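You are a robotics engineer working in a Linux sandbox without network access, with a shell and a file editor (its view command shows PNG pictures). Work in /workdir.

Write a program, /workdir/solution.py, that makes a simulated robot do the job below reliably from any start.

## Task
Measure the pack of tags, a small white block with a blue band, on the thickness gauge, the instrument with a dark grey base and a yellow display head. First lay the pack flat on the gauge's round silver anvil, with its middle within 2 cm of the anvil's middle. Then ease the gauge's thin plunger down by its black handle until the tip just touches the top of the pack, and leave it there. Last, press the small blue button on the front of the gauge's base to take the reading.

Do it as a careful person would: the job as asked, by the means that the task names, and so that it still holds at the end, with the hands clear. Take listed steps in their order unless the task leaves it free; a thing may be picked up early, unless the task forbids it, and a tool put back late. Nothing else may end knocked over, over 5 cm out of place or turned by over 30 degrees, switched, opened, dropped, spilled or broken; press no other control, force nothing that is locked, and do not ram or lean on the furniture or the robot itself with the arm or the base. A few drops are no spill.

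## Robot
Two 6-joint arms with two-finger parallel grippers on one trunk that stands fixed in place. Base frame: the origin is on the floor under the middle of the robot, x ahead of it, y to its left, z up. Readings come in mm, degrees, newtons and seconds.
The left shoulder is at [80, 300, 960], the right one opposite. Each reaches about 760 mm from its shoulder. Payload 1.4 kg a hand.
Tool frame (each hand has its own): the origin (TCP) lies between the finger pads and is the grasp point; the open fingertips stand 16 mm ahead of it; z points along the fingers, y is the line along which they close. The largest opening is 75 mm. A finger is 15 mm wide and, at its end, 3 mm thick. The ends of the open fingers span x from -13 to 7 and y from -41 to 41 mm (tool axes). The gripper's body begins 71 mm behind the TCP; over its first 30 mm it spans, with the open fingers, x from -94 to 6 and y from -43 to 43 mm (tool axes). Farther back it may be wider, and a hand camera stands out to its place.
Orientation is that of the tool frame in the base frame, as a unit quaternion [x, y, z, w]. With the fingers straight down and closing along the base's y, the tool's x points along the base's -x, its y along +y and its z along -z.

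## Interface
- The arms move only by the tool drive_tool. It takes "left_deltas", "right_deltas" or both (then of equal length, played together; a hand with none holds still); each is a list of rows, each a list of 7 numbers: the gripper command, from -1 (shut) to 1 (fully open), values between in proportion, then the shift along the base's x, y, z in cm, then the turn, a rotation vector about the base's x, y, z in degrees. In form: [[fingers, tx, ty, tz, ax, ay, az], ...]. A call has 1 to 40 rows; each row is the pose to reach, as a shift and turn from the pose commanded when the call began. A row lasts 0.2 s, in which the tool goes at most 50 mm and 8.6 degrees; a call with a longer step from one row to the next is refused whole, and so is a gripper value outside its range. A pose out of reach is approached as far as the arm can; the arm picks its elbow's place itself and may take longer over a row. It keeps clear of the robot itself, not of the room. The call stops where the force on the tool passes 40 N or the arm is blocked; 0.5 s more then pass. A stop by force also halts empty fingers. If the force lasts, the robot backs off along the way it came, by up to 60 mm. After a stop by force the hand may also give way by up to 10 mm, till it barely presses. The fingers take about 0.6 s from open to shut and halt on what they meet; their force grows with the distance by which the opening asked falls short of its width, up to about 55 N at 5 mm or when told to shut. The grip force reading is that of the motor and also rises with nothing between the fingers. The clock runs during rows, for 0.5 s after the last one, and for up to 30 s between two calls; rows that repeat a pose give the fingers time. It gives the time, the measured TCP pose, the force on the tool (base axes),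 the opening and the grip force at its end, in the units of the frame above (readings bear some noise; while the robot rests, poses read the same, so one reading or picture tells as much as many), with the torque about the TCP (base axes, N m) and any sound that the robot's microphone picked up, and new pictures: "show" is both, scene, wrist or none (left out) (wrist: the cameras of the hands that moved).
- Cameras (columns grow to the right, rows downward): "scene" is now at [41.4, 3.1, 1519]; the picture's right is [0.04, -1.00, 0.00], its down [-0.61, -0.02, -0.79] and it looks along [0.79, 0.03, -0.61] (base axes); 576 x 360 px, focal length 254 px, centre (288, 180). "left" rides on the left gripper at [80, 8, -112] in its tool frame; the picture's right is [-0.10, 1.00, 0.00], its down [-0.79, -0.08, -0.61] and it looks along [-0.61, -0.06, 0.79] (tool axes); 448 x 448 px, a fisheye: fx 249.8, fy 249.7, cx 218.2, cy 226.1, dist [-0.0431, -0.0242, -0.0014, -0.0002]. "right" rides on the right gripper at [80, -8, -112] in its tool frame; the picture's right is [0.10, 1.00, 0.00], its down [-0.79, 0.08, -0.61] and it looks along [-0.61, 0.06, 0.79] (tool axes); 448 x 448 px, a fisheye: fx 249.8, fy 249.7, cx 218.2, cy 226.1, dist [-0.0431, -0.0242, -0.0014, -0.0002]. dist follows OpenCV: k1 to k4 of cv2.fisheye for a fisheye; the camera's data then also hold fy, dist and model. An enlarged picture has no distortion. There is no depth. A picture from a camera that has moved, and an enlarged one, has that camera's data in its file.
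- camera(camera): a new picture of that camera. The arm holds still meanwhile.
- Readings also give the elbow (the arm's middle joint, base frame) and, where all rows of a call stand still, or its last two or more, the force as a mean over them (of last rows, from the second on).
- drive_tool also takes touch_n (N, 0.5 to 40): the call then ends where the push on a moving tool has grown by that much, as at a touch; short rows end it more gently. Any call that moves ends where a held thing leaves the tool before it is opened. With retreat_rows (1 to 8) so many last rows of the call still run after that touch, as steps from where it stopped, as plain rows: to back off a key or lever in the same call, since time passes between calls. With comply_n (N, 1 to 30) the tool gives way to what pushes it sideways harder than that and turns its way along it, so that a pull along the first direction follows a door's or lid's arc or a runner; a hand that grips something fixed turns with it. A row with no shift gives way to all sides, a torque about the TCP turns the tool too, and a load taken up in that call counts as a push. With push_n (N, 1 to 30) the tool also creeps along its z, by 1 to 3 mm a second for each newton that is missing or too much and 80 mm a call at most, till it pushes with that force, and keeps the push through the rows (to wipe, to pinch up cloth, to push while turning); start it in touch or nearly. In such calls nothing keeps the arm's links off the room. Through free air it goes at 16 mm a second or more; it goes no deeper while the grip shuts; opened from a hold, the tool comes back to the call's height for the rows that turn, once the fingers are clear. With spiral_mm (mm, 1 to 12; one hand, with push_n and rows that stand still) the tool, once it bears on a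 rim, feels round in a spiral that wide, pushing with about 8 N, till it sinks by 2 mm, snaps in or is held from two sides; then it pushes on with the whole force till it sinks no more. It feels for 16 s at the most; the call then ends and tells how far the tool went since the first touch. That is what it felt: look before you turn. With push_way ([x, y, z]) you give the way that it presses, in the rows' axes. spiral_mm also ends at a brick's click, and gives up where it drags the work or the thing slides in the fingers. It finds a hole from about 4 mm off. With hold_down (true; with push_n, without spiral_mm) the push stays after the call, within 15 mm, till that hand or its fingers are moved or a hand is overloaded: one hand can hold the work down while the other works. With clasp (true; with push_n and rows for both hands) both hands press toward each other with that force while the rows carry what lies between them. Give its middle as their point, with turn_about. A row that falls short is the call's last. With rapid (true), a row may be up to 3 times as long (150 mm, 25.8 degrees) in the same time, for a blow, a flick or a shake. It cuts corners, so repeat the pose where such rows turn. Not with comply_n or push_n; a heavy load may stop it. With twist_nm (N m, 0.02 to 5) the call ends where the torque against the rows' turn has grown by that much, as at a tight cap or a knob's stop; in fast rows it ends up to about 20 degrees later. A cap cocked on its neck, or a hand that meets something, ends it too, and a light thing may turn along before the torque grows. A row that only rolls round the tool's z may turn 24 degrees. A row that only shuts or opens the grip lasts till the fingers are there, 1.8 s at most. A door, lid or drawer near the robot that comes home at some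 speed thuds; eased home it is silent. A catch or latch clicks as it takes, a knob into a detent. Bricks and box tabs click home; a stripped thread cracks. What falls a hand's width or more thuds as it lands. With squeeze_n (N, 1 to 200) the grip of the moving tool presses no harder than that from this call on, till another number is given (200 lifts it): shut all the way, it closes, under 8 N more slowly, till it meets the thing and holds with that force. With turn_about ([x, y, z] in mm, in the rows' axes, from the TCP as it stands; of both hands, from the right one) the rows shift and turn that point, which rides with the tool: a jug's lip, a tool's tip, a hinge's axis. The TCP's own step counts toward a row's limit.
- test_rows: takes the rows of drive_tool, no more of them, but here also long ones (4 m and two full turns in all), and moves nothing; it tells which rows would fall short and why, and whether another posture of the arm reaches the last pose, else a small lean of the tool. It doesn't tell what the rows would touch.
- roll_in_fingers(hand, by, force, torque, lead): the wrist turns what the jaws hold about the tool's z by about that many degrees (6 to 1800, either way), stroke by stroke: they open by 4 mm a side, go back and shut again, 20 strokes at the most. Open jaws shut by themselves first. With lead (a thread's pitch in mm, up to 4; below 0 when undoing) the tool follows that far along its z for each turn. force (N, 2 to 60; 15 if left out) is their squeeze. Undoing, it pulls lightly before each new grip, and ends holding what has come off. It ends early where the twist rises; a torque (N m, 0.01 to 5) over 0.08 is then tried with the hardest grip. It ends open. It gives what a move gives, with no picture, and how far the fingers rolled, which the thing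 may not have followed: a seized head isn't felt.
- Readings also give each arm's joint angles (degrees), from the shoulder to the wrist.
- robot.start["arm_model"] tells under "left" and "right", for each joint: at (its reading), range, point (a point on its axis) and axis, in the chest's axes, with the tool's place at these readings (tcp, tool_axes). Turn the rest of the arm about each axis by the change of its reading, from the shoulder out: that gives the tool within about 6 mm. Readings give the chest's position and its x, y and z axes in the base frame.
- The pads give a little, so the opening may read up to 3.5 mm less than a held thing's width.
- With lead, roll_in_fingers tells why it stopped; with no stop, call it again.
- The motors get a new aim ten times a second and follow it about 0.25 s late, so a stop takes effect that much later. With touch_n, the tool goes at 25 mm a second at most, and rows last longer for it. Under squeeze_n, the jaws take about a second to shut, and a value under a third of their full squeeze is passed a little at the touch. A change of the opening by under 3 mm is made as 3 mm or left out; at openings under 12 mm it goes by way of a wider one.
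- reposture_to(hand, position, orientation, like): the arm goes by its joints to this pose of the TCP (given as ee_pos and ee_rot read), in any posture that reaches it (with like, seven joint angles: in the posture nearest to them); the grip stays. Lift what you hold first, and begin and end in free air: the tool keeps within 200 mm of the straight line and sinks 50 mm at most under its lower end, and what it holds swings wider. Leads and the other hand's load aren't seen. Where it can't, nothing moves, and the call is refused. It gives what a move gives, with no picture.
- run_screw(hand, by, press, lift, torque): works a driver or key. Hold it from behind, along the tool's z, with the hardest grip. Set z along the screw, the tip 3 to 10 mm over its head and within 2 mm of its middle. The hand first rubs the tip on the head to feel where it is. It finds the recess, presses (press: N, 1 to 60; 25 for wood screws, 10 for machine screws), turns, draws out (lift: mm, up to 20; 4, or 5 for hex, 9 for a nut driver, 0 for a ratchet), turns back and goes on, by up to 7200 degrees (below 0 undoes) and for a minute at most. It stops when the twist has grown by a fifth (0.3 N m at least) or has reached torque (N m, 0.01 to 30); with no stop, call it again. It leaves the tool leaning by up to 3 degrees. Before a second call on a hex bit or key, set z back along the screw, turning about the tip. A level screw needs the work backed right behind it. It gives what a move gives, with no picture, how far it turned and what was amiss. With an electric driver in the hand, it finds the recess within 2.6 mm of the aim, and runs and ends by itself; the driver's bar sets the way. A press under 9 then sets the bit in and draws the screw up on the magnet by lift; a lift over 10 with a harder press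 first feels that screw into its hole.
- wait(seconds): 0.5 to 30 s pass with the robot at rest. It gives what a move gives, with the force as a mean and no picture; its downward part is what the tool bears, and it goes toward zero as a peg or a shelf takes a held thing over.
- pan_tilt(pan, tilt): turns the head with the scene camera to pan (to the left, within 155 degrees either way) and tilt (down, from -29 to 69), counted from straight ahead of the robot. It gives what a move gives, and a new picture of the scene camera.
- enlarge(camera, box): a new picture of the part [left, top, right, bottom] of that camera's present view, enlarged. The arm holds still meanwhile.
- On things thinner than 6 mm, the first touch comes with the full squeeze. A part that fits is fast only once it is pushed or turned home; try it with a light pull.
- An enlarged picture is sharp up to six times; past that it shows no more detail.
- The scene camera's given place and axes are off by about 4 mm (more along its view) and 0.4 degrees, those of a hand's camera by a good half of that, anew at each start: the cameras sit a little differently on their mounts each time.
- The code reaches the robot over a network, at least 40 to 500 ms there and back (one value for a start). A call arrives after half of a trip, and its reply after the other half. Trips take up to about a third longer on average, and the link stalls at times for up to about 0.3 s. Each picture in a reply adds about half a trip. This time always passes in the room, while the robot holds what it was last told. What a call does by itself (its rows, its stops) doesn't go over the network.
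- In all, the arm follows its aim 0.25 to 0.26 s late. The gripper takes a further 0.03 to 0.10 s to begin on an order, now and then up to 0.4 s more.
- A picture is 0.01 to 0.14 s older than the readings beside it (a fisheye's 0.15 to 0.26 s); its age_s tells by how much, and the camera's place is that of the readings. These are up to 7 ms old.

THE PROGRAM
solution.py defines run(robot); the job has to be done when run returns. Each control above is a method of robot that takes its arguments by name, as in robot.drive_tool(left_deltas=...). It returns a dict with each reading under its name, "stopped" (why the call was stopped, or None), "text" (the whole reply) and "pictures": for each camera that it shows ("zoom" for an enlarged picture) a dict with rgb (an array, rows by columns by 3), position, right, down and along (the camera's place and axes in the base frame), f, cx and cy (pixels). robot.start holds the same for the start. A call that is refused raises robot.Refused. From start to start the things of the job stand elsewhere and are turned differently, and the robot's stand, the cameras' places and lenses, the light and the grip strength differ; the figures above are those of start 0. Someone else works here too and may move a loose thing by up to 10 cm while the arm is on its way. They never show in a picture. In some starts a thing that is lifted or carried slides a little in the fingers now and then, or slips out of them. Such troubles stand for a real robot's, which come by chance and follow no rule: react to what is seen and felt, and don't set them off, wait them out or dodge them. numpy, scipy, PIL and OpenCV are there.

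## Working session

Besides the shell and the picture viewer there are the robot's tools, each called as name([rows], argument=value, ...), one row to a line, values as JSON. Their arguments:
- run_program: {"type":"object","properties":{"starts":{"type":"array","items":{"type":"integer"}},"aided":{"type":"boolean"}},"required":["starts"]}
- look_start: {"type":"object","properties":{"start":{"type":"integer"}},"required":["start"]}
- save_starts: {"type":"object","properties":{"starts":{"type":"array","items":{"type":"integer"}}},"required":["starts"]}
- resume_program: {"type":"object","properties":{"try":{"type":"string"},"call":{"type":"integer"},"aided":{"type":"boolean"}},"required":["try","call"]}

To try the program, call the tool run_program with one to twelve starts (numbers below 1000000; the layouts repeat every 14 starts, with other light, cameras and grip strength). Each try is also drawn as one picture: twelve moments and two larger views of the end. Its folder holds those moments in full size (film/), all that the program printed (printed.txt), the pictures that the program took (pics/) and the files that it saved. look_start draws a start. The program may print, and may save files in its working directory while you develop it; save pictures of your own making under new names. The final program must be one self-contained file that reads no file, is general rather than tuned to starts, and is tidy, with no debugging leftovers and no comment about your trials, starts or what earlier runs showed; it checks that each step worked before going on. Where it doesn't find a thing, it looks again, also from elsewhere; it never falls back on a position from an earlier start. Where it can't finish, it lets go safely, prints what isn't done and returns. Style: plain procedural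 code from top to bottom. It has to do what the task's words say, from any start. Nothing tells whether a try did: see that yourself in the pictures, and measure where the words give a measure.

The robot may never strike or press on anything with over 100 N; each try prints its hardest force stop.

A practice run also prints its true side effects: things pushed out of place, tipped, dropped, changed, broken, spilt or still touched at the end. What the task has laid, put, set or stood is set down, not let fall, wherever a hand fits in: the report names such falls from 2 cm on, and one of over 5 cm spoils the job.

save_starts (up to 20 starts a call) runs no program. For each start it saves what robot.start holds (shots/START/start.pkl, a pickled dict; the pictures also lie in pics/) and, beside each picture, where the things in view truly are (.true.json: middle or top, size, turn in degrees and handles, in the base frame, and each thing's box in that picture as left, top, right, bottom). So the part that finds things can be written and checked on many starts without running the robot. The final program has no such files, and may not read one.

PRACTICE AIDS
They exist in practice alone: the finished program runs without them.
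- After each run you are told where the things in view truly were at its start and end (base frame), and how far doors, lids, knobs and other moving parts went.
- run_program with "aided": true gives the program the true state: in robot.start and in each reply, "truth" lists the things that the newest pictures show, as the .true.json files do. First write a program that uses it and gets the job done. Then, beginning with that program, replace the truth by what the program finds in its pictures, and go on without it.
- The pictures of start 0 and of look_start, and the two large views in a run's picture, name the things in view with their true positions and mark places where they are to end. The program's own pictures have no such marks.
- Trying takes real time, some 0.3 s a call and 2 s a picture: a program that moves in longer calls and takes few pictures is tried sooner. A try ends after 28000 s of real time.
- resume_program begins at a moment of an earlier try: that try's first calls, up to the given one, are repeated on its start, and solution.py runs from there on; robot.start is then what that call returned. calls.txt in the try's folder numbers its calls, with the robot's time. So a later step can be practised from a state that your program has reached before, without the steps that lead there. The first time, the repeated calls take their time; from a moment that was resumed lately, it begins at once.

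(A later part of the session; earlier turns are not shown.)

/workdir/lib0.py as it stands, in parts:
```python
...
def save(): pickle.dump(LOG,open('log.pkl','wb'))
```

run_program(starts=[132,133,134,135,136,137,138,139,140,143,144,145])

```text
start 132: the program ran to its end; ended at 149 s after 116 calls; force stops 0; side effects: none; picture: runs/028_start132/film.png
truly, at the start (base frame, mm): blank tag pack middle [561.0, 42.0, 875.0], turned -180.0 degrees; thickness gauge anvil top [620.0, -175.0, 950.0], turned 90.0 degrees; thickness gauge plunger middle [620.0, -166.0, 1066.0], slid to 0.1 (shut 0.0, open 50.0); thickness gauge read button middle [580.0, -83.0, 891.0], slid to -0.0 (shut 0.0, open 3.0); tool unit top drawer middle [700.0, 139.0, 728.0], slid to 0.0 (shut 0.0, open 408.0); chip tray middle [770.0, -363.0, 864.0], turned 175.0 degrees; spray bottle middle [771.0, -433.0, 995.0], turned 180.0 degrees; wafer carrier middle [790.0, -173.0, 867.0], turned 170.0 degrees
truly, at the end (base frame, mm): blank tag pack middle [615.0, -176.0, 965.0], turned -179.0 degrees; thickness gauge anvil top [620.0, -175.0, 950.0], turned 90.0 degrees; thickness gauge plunger middle [620.0, -166.0, 1046.0], slid to 20.0 (shut 0.0, open 50.0); thickness gauge read button middle [580.0, -83.0, 891.0], slid to -0.0 (shut 0.0, open 3.0); tool unit top drawer middle [700.0, 139.0, 728.0], slid to 0.0 (shut 0.0, open 408.0); wafer carrier middle [790.0, -173.0, 867.0], turned 170.0 degrees; chip tray middle [770.0, -363.0, 864.0], turned 175.0 degrees; wafer tweezers middle [820.0, -37.0, 864.0], turned 110.0 degrees; spray bottle middle [771.0, -433.0, 995.0], turned 180.0 degrees
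truly, parts that move: thickness gauge plunger slides from 0 (shut) to 50 (open) mm: 0.1 at the start, 0.1 to 20 on the way, 20 at the end; thickness gauge read button slides from 0 (shut) to 3 (open) mm: -0 at the start, -0 to 1.7 on the way, -0 at the end; tool unit top drawer slides from 0 (shut) to 408 (open) mm: 0 at the start, 0 to 0 on the way, 0 at the end; tool unit third drawer slides from 0 (shut) to 408 (open) mm: 0 at the start, 0 to 0 on the way, 0 at the end; second spray bottle trigger turns from 0 (shut) to 20 (open) degrees: -0 at the start, -0 to -0 on the way, -0 at the end
The reading is taken.

start 133: the program ran to its end; ended at 236 s after 167 calls; force stops 0; side effects: none; picture: runs/028_start133/film.png
truly, at the start (base frame, mm): blank tag pack middle [580.0, -4.0, 875.0], turned -180.0 degrees; thickness gauge anvil top [620.0, -175.0, 950.0], turned 90.0 degrees; thickness gauge plunger middle [620.0, -166.0, 1066.0], slid to 0.1 (shut 0.0, open 50.0); thickness gauge read button middle [580.0, -83.0, 891.0], slid to -0.0 (shut 0.0, open 3.0); chip tray middle [770.0, -248.0, 864.0], turned 175.0 degrees; tool unit top drawer middle [700.0, 139.0, 728.0], slid to 0.0 (shut 0.0, open 408.0); spray bottle middle [773.0, -319.0, 996.0], turned 180.0 degrees
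truly, at the end (base frame, mm): blank tag pack middle [612.0, -177.0, 965.0], turned 0.0 degrees; thickness gauge anvil top [620.0, -175.0, 950.0], turned 90.0 degrees; thickness gauge plunger middle [620.0, -166.0, 1046.0], slid to 20.0 (shut 0.0, open 50.0); thickness gauge read button middle [580.0, -83.0, 891.0], slid to -0.0 (shut 0.0, open 3.0); tool unit top drawer middle [700.0, 139.0, 728.0], slid to 0.0 (shut 0.0, open 408.0); wafer tweezers middle [820.0, 78.0, 864.0], turned 110.0 degrees; spray bottle middle [773.0, -319.0, 996.0], turned 180.0 degrees; chip tray middle [770.0, -248.0, 864.0], turned 175.0 degrees; second spray bottle trigger middle [811.0, -320.0, 1085.0], turned to -0.0 degrees (shut 0.0, open 20.0); wafer carrier middle [790.0, -58.0, 867.0], turned 170.0 degrees
truly, parts that move: thickness gauge plunger slides from 0 (shut) to 50 (open) mm: 0.1 at the start, 0 to 20 on the way, 20 at the end; thickness gauge read button slides from 0 (shut) to 3 (open) mm: -0 at the start, -0 to 2 on the way, -0 at the end; tool unit top drawer slides from 0 (shut) to 408 (open) mm: 0 at the start, 0 to 0 on the way, 0 at the end; second spray bottle trigger turns from 0 (shut) to 20 (open) degrees: -0 at the start, -0 to -0 on the way, -0 at the end; tool unit third drawer slides from 0 (shut) to 408 (open) mm: 0 at the start, 0 to 0 on the way, 0 at the end
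Setback: the right hand was stopped: stopped in row 7 (right hand): the held thing left the tool; the commanded pose is now the measured one
The reading is taken.

start 134: the program ran to its end; ended at 138 s after 102 calls; force stops 0; side effects: none; picture: runs/028_start134/film.png
truly, at the start (base frame, mm): blank tag pack middle [548.0, -17.0, 875.0], turned -180.0 degrees; thickness gauge anvil top [620.0, -225.0, 950.0], turned 90.0 degrees; thickness gauge plunger middle [620.0, -216.0, 1066.0], slid to 0.1 (shut 0.0, open 50.0); thickness gauge read button middle [580.0, -133.0, 891.0], slid to -0.0 (shut 0.0, open 3.0); tool unit top drawer middle [700.0, 89.0, 728.0], slid to 0.0 (shut 0.0, open 408.0); chip tray middle [808.0, -360.0, 864.0], turned 175.0 degrees; spray bottle middle [809.0, -430.0, 995.0], turned 180.0 degrees
truly, at the end (base frame, mm): blank tag pack middle [613.0, -226.0, 965.0], turned 179.0 degrees; thickness gauge anvil top [620.0, -225.0, 950.0], turned 90.0 degrees; thickness gauge plunger middle [620.0, -216.0, 1046.0], slid to 20.0 (shut 0.0, open 50.0); thickness gauge read button middle [580.0, -133.0, 891.0], slid to -0.0 (shut 0.0, open 3.0); tool unit top drawer middle [700.0, 89.0, 728.0], slid to 0.0 (shut 0.0, open 408.0); wafer tweezers middle [858.0, -34.0, 864.0], turned 110.0 degrees; spray bottle middle [809.0, -430.0, 995.0], turned 180.0 degrees; chip tray middle [808.0, -360.0, 864.0], turned 175.0 degrees
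truly, parts that move: thickness gauge plunger slides from 0 (shut) to 50 (open) mm: 0.1 at the start, 0.1 to 20 on the way, 20 at the end; thickness gauge read button slides from 0 (shut) to 3 (open) mm: -0 at the start, -0 to 2.6 on the way, -0 at the end; tool unit top drawer slides from 0 (shut) to 408 (open) mm: 0 at the start, 0 to 0 on the way, 0 at the end; tool unit third drawer slides from 0 (shut) to 408 (open) mm: 0 at the start, 0 to 0 on the way, 0 at the end; second spray bottle trigger turns from 0 (shut) to 20 (open) degrees: -0 at the start, -0 to -0 on the way, -0 at the end
The reading is taken.

start 135: the program ran to its end; ended at 159 s after 106 calls; force stops 0; side effects: none; picture: runs/028_start135/film.png
truly, at the start (base frame, mm): blank tag pack middle [535.0, -55.0, 875.0], turned -180.0 degrees; thickness gauge anvil top [620.0, -225.0, 950.0], turned 90.0 degrees; thickness gauge plunger middle [620.0, -216.0, 1066.0], slid to 0.1 (shut 0.0, open 50.0); thickness gauge read button middle [580.0, -133.0, 891.0], slid to -0.0 (shut 0.0, open 3.0); tool unit top drawer middle [700.0, 89.0, 728.0], slid to 0.0 (shut 0.0, open 408.0); wafer carrier middle [790.0, -217.0, 867.0], turned 170.0 degrees; spray bottle middle [771.0, -477.0, 995.0], turned 180.0 degrees
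truly, at the end (base frame, mm): blank tag pack middle [613.0, -225.0, 965.0], turned 180.0 degrees; thickness gauge anvil top [620.0, -225.0, 950.0], turned 90.0 degrees; thickness gauge plunger middle [620.0, -216.0, 1046.0], slid to 20.0 (shut 0.0, open 50.0); thickness gauge read button middle [580.0, -133.0, 891.0], slid to -0.0 (shut 0.0, open 3.0); tool unit top drawer middle [700.0, 89.0, 728.0], slid to 0.0 (shut 0.0, open 408.0); wafer carrier middle [790.0, -217.0, 867.0], turned 170.0 degrees; wafer tweezers middle [820.0, -81.0, 864.0], turned 110.0 degrees; chip tray middle [770.0, -407.0, 864.0], turned 175.0 degrees; spray bottle middle [771.0, -477.0, 995.0], turned 180.0 degrees
truly, parts that move: thickness gauge plunger slides from 0 (shut) to 50 (open) mm: 0.1 at the start, 0 to 20 on the way, 20 at the end; thickness gauge read button slides from 0 (shut) to 3 (open) mm: -0 at the start, -0 to 2.4 on the way, -0 at the end; tool unit top drawer slides from 0 (shut) to 408 (open) mm: 0 at the start, 0 to 0 on the way, 0 at the end; tool unit third drawer slides from 0 (shut) to 408 (open) mm: 0 at the start, 0 to 0 on the way, 0 at the end; second spray bottle trigger turns from 0 (shut) to 20 (open) degrees: -0 at the start, -0 to -0 on the way, -0 at the end
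The reading is taken.

start 136: the program ran to its end; ended at 156 s after 126 calls; force stops 0; side effects: none; picture: runs/028_start136/film.png
truly, at the start (base frame, mm): blank tag pack middle [569.0, -73.0, 875.0], turned -180.0 degrees; thickness gauge anvil top [620.0, -225.0, 950.0], turned 90.0 degrees; thickness gauge plunger middle [620.0, -216.0, 1066.0], slid to 0.1 (shut 0.0, open 50.0); thickness gauge read button middle [580.0, -133.0, 891.0], slid to -0.0 (shut 0.0, open 3.0); wafer carrier middle [790.0, -224.0, 867.0], turned 170.0 degrees; tool unit top drawer middle [700.0, 89.0, 728.0], slid to 0.0 (shut 0.0, open 408.0); spray bottle middle [771.0, -484.0, 995.0], turned 180.0 degrees
truly, at the end (base frame, mm): blank tag pack middle [614.0, -225.0, 965.0], turned 179.0 degrees; thickness gauge anvil top [620.0, -225.0, 950.0], turned 90.0 degrees; thickness gauge plunger middle [620.0, -216.0, 1046.0], slid to 20.0 (shut 0.0, open 50.0); thickness gauge read button middle [580.0, -133.0, 891.0], slid to -0.0 (shut 0.0, open 3.0); tool unit top drawer middle [700.0, 89.0, 728.0], slid to 0.0 (shut 0.0, open 408.0); wafer carrier middle [790.0, -224.0, 867.0], turned 170.0 degrees; chip tray middle [770.0, -414.0, 864.0], turned 175.0 degrees; spray bottle middle [771.0, -484.0, 995.0], turned 180.0 degrees; wafer tweezers middle [820.0, -88.0, 864.0], turned 110.0 degrees
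truly, parts that move: thickness gauge plunger slides from 0 (shut) to 50 (open) mm: 0.1 at the start, -0 to 20 on the way, 20 at the end; thickness gauge read button slides from 0 (shut) to 3 (open) mm: -0 at the start, -0 to 2.6 on the way, -0 at the end; tool unit top drawer slides from 0 (shut) to 408 (open) mm: 0 at the start, 0 to 0 on the way, 0 at the end; tool unit third drawer slides from 0 (shut) to 408 (open) mm: 0 at the start, 0 to 0 on the way, 0 at the end; second spray bottle trigger turns from 0 (shut) to 20 (open) degrees: -0 at the start, -0 to -0 on the way, -0 at the end
Setback: the pack is not where it was seen
The reading is taken.

start 137: the program ran to its end; ended at 162 s after 107 calls; force stops 0; side effects: none; picture: runs/028_start137/film.png
truly, at the start (base frame, mm): blank tag pack middle [542.0, -67.0, 875.0], turned -180.0 degrees; thickness gauge anvil top [620.0, -225.0, 950.0], turned 90.0 degrees; thickness gauge plunger middle [620.0, -216.0, 1066.0], slid to 0.1 (shut 0.0, open 50.0); thickness gauge read button middle [580.0, -133.0, 891.0], slid to -0.0 (shut 0.0, open 3.0); tool unit top drawer middle [700.0, 89.0, 728.0], slid to 0.0 (shut 0.0, open 408.0); chip tray middle [808.0, -360.0, 864.0], turned 175.0 degrees; spray bottle middle [808.0, -430.0, 995.0], turned 180.0 degrees
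truly, at the end (base frame, mm): blank tag pack middle [615.0, -227.0, 965.0], turned -179.0 degrees; thickness gauge anvil top [620.0, -225.0, 950.0], turned 90.0 degrees; thickness gauge plunger middle [620.0, -216.0, 1046.0], slid to 20.0 (shut 0.0, open 50.0); thickness gauge read button middle [580.0, -133.0, 891.0], slid to -0.0 (shut 0.0, open 3.0); tool unit top drawer middle [700.0, 89.0, 728.0], slid to 0.0 (shut 0.0, open 408.0); spray bottle middle [808.0, -430.0, 995.0], turned 180.0 degrees; wafer tweezers middle [858.0, -34.0, 864.0], turned 110.0 degrees; chip tray middle [808.0, -360.0, 864.0], turned 175.0 degrees
truly, parts that move: thickness gauge plunger slides from 0 (shut) to 50 (open) mm: 0.1 at the start, 0.1 to 20 on the way, 20 at the end; thickness gauge read button slides from 0 (shut) to 3 (open) mm: -0 at the start, -0 to 3 on the way, -0 at the end; tool unit top drawer slides from 0 (shut) to 408 (open) mm: 0 at the start, 0 to 0 on the way, 0 at the end; tool unit third drawer slides from 0 (shut) to 408 (open) mm: 0 at the start, 0 to 0 on the way, 0 at the end; second spray bottle trigger turns from 0 (shut) to 20 (open) degrees: -0 at the start, -0 to -0 on the way, -0 at the end
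The reading is taken.

start 138: the program ran to its end; ended at 149 s after 112 calls; force stops 0; side effects: none; picture: runs/028_start138/film.png
truly, at the start (base frame, mm): blank tag pack middle [584.0, -10.0, 875.0], turned -180.0 degrees; thickness gauge anvil top [620.0, -175.0, 950.0], turned 90.0 degrees; thickness gauge plunger middle [620.0, -166.0, 1066.0], slid to 0.1 (shut 0.0, open 50.0); thickness gauge read button middle [580.0, -83.0, 891.0], slid to -0.0 (shut 0.0, open 3.0); tool unit top drawer middle [700.0, 139.0, 728.0], slid to 0.0 (shut 0.0, open 408.0); chip tray middle [809.0, -310.0, 864.0], turned 175.0 degrees; spray bottle middle [810.0, -380.0, 995.0], turned 180.0 degrees
truly, at the end (base frame, mm): blank tag pack middle [614.0, -176.0, 965.0], turned 179.0 degrees; thickness gauge anvil top [620.0, -175.0, 950.0], turned 90.0 degrees; thickness gauge plunger middle [620.0, -166.0, 1046.0], slid to 20.0 (shut 0.0, open 50.0); thickness gauge read button middle [580.0, -83.0, 891.0], slid to -0.0 (shut 0.0, open 3.0); tool unit top drawer middle [700.0, 139.0, 728.0], slid to 0.0 (shut 0.0, open 408.0); wafer tweezers middle [859.0, 16.0, 864.0], turned 110.0 degrees; spray bottle middle [810.0, -380.0, 995.0], turned 180.0 degrees; chip tray middle [809.0, -310.0, 864.0], turned 175.0 degrees
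truly, parts that move: thickness gauge plunger slides from 0 (shut) to 50 (open) mm: 0.1 at the start, -0 to 20 on the way, 20 at the end; thickness gauge read button slides from 0 (shut) to 3 (open) mm: -0 at the start, -0 to 3 on the way, -0 at the end; tool unit top drawer slides from 0 (shut) to 408 (open) mm: 0 at the start, 0 to 0 on the way, 0 at the end; tool unit third drawer slides from 0 (shut) to 408 (open) mm: 0 at the start, 0 to 0 on the way, 0 at the end; second spray bottle trigger turns from 0 (shut) to 20 (open) degrees: -0 at the start, -0 to -0 on the way, -0 at the end
The reading is taken.

start 139: the program ran to its end; ended at 140 s after 107 calls; force stops 0; side effects: none; picture: runs/028_start139/film.png
truly, at the start (base frame, mm): blank tag pack middle [564.0, -55.0, 875.0], turned -180.0 degrees; thickness gauge anvil top [620.0, -275.0, 950.0], turned 90.0 degrees; thickness gauge plunger middle [620.0, -266.0, 1066.0], slid to 0.1 (shut 0.0, open 50.0); thickness gauge read button middle [580.0, -183.0, 891.0], slid to -0.0 (shut 0.0, open 3.0); chip tray middle [770.0, -376.0, 864.0], turned 175.0 degrees; spray bottle middle [771.0, -446.0, 995.0], turned 180.0 degrees; wafer carrier middle [790.0, -186.0, 867.0], turned 170.0 degrees; tool unit top drawer middle [700.0, 39.0, 728.0], slid to 0.0 (shut 0.0, open 408.0)
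truly, at the end (base frame, mm): blank tag pack middle [612.0, -276.0, 965.0], turned -180.0 degrees; thickness gauge anvil top [620.0, -275.0, 950.0], turned 90.0 degrees; thickness gauge plunger middle [620.0, -266.0, 1046.0], slid to 20.0 (shut 0.0, open 50.0); thickness gauge read button middle [580.0, -183.0, 891.0], slid to -0.0 (shut 0.0, open 3.0); tool unit top drawer middle [700.0, 39.0, 728.0], slid to 0.0 (shut 0.0, open 408.0); wafer tweezers middle [820.0, -50.0, 864.0], turned 110.0 degrees; spray bottle middle [771.0, -446.0, 995.0], turned 180.0 degrees; chip tray middle [770.0, -376.0, 864.0], turned 175.0 degrees; wafer carrier middle [790.0, -186.0, 867.0], turned 170.0 degrees; second spray bottle trigger middle [807.0, -446.0, 1085.0], turned to -0.0 degrees (shut 0.0, open 20.0)
truly, parts that move: thickness gauge plunger slides from 0 (shut) to 50 (open) mm: 0.1 at the start, 0.1 to 20 on the way, 20 at the end; thickness gauge read button slides from 0 (shut) to 3 (open) mm: -0 at the start, -0 to 2.6 on the way, -0 at the end; tool unit top drawer slides from 0 (shut) to 408 (open) mm: 0 at the start, 0 to 0 on the way, 0 at the end; second spray bottle trigger turns from 0 (shut) to 20 (open) degrees: -0 at the start, -0 to -0 on the way, -0 at the end; tool unit third drawer slides from 0 (shut) to 408 (open) mm: 0 at the start, 0 to 0 on the way, 0 at the end
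The reading is taken.

start 140: the program ran to its end; ended at 182 s after 102 calls; force stops 0; side effects: none; picture: runs/028_start140/film.png
truly, at the start (base frame, mm): blank tag pack middle [550.0, -43.0, 875.0], turned -180.0 degrees; thickness gauge anvil top [670.0, -225.0, 950.0], turned 90.0 degrees; thickness gauge plunger middle [670.0, -216.0, 1066.0], slid to 0.1 (shut 0.0, open 50.0); thickness gauge read button middle [630.0, -133.0, 891.0], slid to -0.0 (shut 0.0, open 3.0); tool unit top drawer middle [750.0, 89.0, 728.0], slid to 0.0 (shut 0.0, open 408.0)
truly, at the end (base frame, mm): blank tag pack middle [662.0, -225.0, 965.0], turned -180.0 degrees; thickness gauge anvil top [670.0, -225.0, 950.0], turned 90.0 degrees; thickness gauge plunger middle [670.0, -216.0, 1046.0], slid to 20.0 (shut 0.0, open 50.0); thickness gauge read button middle [630.0, -133.0, 891.0], slid to -0.0 (shut 0.0, open 3.0); tool unit top drawer middle [750.0, 89.0, 728.0], slid to 0.0 (shut 0.0, open 408.0); wafer tweezers middle [912.0, -34.0, 864.0], turned 110.0 degrees; spray bottle middle [863.0, -430.0, 995.0], turned 180.0 degrees; chip tray middle [862.0, -360.0, 864.0], turned 175.0 degrees
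truly, parts that move: thickness gauge plunger slides from 0 (shut) to 50 (open) mm: 0.1 at the start, 0.1 to 20 on the way, 20 at the end; thickness gauge read button slides from 0 (shut) to 3 (open) mm: -0 at the start, -0 to 2.2 on the way, -0 at the end; tool unit top drawer slides from 0 (shut) to 408 (open) mm: 0 at the start, 0 to 0 on the way, 0 at the end; tool unit third drawer slides from 0 (shut) to 408 (open) mm: 0 at the start, 0 to 0 on the way, 0 at the end; second spray bottle trigger turns from 0 (shut) to 20 (open) degrees: -0 at the start, -0 to -0 on the way, -0 at the end
The reading is taken.

start 143: the program ran to its end; ended at 196 s after 131 calls; force stops 0; side effects: none; picture: runs/028_start143/film.png
truly, at the start (base frame, mm): blank tag pack middle [526.0, -131.0, 875.0], turned -180.0 degrees; thickness gauge anvil top [620.0, -275.0, 950.0], turned 90.0 degrees; thickness gauge plunger middle [620.0, -266.0, 1066.0], slid to 0.1 (shut 0.0, open 50.0); thickness gauge read button middle [580.0, -183.0, 891.0], slid to -0.0 (shut 0.0, open 3.0); wafer carrier middle [790.0, -277.0, 867.0], turned 170.0 degrees; tool unit top drawer middle [700.0, 39.0, 728.0], slid to 0.0 (shut 0.0, open 408.0); spray bottle middle [771.0, -537.0, 995.0], turned 180.0 degrees
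truly, at the end (base frame, mm): blank tag pack middle [611.0, -275.0, 965.0], turned 179.0 degrees; thickness gauge anvil top [620.0, -275.0, 950.0], turned 90.0 degrees; thickness gauge plunger middle [620.0, -266.0, 1046.0], slid to 20.0 (shut 0.0, open 50.0); thickness gauge read button middle [580.0, -183.0, 891.0], slid to -0.0 (shut 0.0, open 3.0); tool unit top drawer middle [700.0, 39.0, 728.0], slid to 0.0 (shut 0.0, open 408.0); wafer carrier middle [790.0, -277.0, 867.0], turned 170.0 degrees; chip tray middle [770.0, -467.0, 864.0], turned 175.0 degrees; spray bottle middle [771.0, -537.0, 995.0], turned 180.0 degrees; wafer tweezers middle [820.0, -141.0, 864.0], turned 110.0 degrees
truly, parts that move: thickness gauge plunger slides from 0 (shut) to 50 (open) mm: 0.1 at the start, -0 to 20 on the way, 20 at the end; thickness gauge read button slides from 0 (shut) to 3 (open) mm: -0 at the start, -0 to 3 on the way, -0 at the end; tool unit top drawer slides from 0 (shut) to 408 (open) mm: 0 at the start, 0 to 0 on the way, 0 at the end; tool unit third drawer slides from 0 (shut) to 408 (open) mm: 0 at the start, 0 to 0 on the way, 0 at the end; second spray bottle trigger turns from 0 (shut) to 20 (open) degrees: -0 at the start, -0 to -0 on the way, -0 at the end
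Setback: the right hand was stopped: stopped in row 10 (right hand): the held thing left the tool; the commanded pose is now the measured one
The reading is taken.

start 144: the program ran to its end; ended at 157 s after 103 calls; force stops 0; side effects: none; picture: runs/028_start144/film.png
truly, at the start (base frame, mm): blank tag pack middle [490.0, -21.0, 875.0], turned 180.0 degrees; thickness gauge anvil top [620.0, -225.0, 950.0], turned 90.0 degrees; thickness gauge plunger middle [620.0, -216.0, 1066.0], slid to 0.1 (shut 0.0, open 50.0); thickness gauge read button middle [580.0, -133.0, 891.0], slid to -0.0 (shut 0.0, open 3.0); chip tray middle [770.0, -318.0, 864.0], turned 175.0 degrees; spray bottle middle [771.0, -388.0, 995.0], turned 180.0 degrees; tool unit top drawer middle [700.0, 89.0, 728.0], slid to 0.0 (shut 0.0, open 408.0); wafer carrier middle [790.0, -128.0, 867.0], turned 170.0 degrees
truly, at the end (base frame, mm): blank tag pack middle [614.0, -227.0, 965.0], turned 179.0 degrees; thickness gauge anvil top [620.0, -225.0, 950.0], turned 90.0 degrees; thickness gauge plunger middle [620.0, -216.0, 1046.0], slid to 20.0 (shut 0.0, open 50.0); thickness gauge read button middle [580.0, -133.0, 891.0], slid to -0.0 (shut 0.0, open 3.0); tool unit top drawer middle [700.0, 89.0, 728.0], slid to 0.0 (shut 0.0, open 408.0); wafer tweezers middle [820.0, 8.0, 864.0], turned 110.0 degrees; spray bottle middle [771.0, -388.0, 995.0], turned 180.0 degrees; chip tray middle [770.0, -318.0, 864.0], turned 175.0 degrees; wafer carrier middle [790.0, -128.0, 867.0], turned 170.0 degrees; second spray bottle trigger middle [807.0, -388.0, 1085.0], turned to -0.0 degrees (shut 0.0, open 20.0)
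truly, parts that move: thickness gauge plunger slides from 0 (shut) to 50 (open) mm: 0.1 at the start, -0 to 20 on the way, 20 at the end; thickness gauge read button slides from 0 (shut) to 3 (open) mm: -0 at the start, -0 to 2 on the way, -0 at the end; tool unit top drawer slides from 0 (shut) to 408 (open) mm: 0 at the start, 0 to 0 on the way, 0 at the end; second spray bottle trigger turns from 0 (shut) to 20 (open) degrees: -0 at the start, -0 to -0 on the way, -0 at the end; tool unit third drawer slides from 0 (shut) to 408 (open) mm: 0 at the start, 0 to 0 on the way, 0 at the end
The reading is taken.

start 145: the program ran to its end; ended at 134 s after 106 calls; force stops 0; side effects: none; picture: runs/028_start145/film.png
truly, at the start (base frame, mm): blank tag pack middle [504.0, -35.0, 875.0], turned -180.0 degrees; thickness gauge anvil top [620.0, -225.0, 950.0], turned 90.0 degrees; thickness gauge plunger middle [620.0, -216.0, 1066.0], slid to 0.1 (shut 0.0, open 50.0); thickness gauge read button middle [580.0, -133.0, 891.0], slid to -0.0 (shut 0.0, open 3.0); tool unit top drawer middle [700.0, 89.0, 728.0], slid to 0.0 (shut 0.0, open 408.0); chip tray middle [817.0, -360.0, 864.0], turned 175.0 degrees; spray bottle middle [817.0, -430.0, 995.0], turned 180.0 degrees
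truly, at the end (base frame, mm): blank tag pack middle [613.0, -225.0, 965.0], turned 179.0 degrees; thickness gauge anvil top [620.0, -225.0, 950.0], turned 90.0 degrees; thickness gauge plunger middle [620.0, -216.0, 1046.0], slid to 20.0 (shut 0.0, open 50.0); thickness gauge read button middle [580.0, -133.0, 891.0], slid to -0.0 (shut 0.0, open 3.0); tool unit top drawer middle [700.0, 89.0, 728.0], slid to 0.0 (shut 0.0, open 408.0)
truly, parts that move: thickness gauge plunger slides from 0 (shut) to 50 (open) mm: 0.1 at the start, 0.1 to 20 on the way, 20 at the end; thickness gauge read button slides from 0 (shut) to 3 (open) mm: -0 at the start, -0 to 1.9 on the way, -0 at the end; tool unit top drawer slides from 0 (shut) to 408 (open) mm: 0 at the start, 0 to 0 on the way, 0 at the end; tool unit third drawer slides from 0 (shut) to 408 (open) mm: 0 at the start, 0 to 0 on the way, 0 at the end; second spray bottle trigger turns from 0 (shut) to 20 (open) degrees: -0 at the start, -0 to -0 on the way, -0 at the end
The reading is taken.
```

```bash
cd /workdir && python3 - <<'EOF'
from PIL import Image, ImageDraw
import glob, json
ims=[]
fs=sorted(glob.glob('runs/028_start133/pics/*.png'))
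fs=[f for f in fs if not f.split('/')[-1].startswith('000')]
sel=fs[15:15+34]+fs[-2:]
for f in sel:
    im=Image.open(f).convert('RGB').resize((220,220)); ImageDraw.Draw(im).text((4,4),f.split('/')[-1],fill=(255,0,0)); ims.append(im)
W=Image.new('RGB',(1320,1320))
for i,im in enumerate(ims): W.paste(im,((i%6)*220,(i//6)*220))
W.save('a.png')
ims=[]
for s in (143,136):
    fs=sorted(glob.glob(f'runs/028_start{s}/pics/*.png'))
    fs=[f for f in fs if not f.split('/')[-1].startswith('000')][11:11+18]
    for f in fs:
        im=Image.open(f).convert('RGB').resize((200,200)); ImageDraw.Draw(im).text((4,4),str(s)+' '+f.split('/')[-1],fill=(255,0,0)); ims.append(im)
W=Image.new('RGB',(1200,1200))
for i,im in enumerate(ims): W.paste(im,((i%6)*200,(i//6)*200))
W.save('b.png')
EOF
```

```text
(no output)
```

View /workdir/a.png

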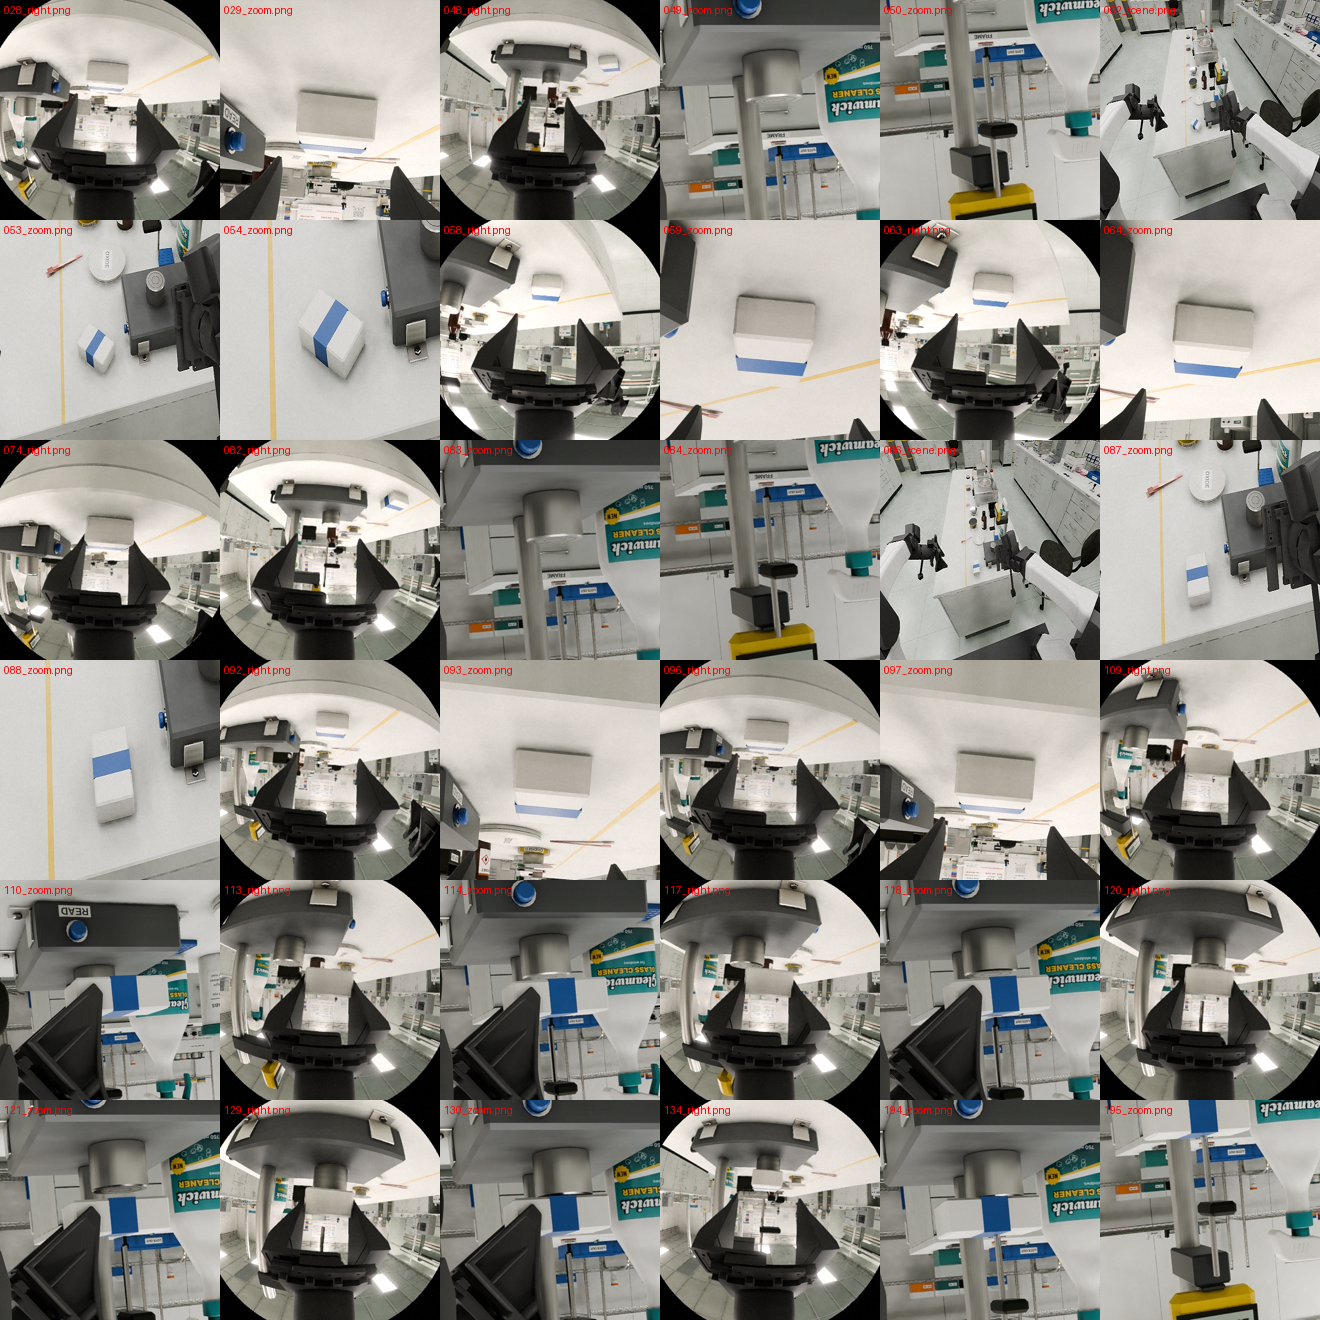

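View /workdir/b.png

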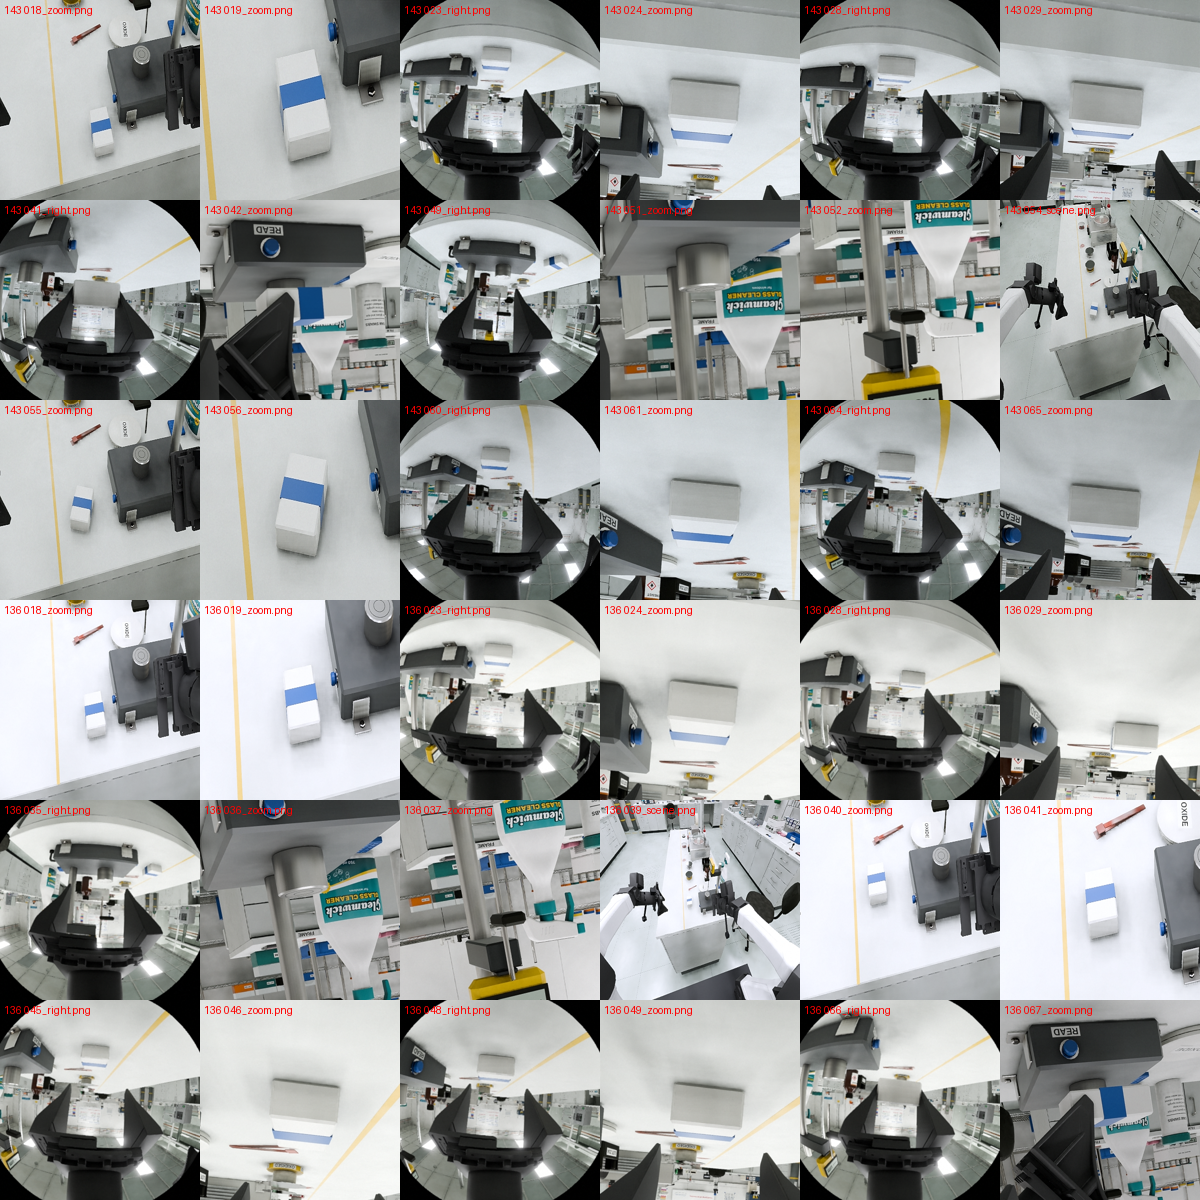

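```bash
cd /workdir && cmp solution.py runs/028_start145/solution.py && echo same && grep -n -i -E "# DEV|dev0?\(|truth|pickle|open\(|aided" solution.py; grep -c "print(" solution.py; head -16 solution.py; tail -16 solution.py
```

```text
same
2
"""Measure the pack of tags on the thickness gauge.

The gauge, its plunger and the pack are found by fitting their shapes to the edges in the pictures.
The right hand does the work. The left hand holds its camera in front of the gauge to watch it.
Before each step the program looks at how things stand, and does the first step that is not done.
"""
import itertools

import cv2
import numpy as np
from numpy.linalg import inv, norm
from scipy.ndimage import map_coordinates
from scipy.spatial import ConvexHull
from scipy.spatial.transform import Rotation


        return False
    return True


def run(robot):
    rig = dict(robot=robot, now=robot.start, grip=dict(left=OPEN, right=OPEN), held=None, done=0, clicked=False,
               command={hand: np.array(robot.start[hand + '_ee_pos']) for hand in ('left', 'right')},
               frame={camera: np.eye(4) for camera in CAMERAS}, mount={camera: np.eye(4) for camera in CAMERAS})
    if attempt(rig, get_ready):
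        for _ in range(12):
            if not attempt(rig, next_step):
                let_go(rig)
            if rig['done'] == len(STEPS):
                break
    left = STEPS[rig['done']:]
    print('Not done: ' + '; '.join(left) if left else 'The reading is taken.')
```

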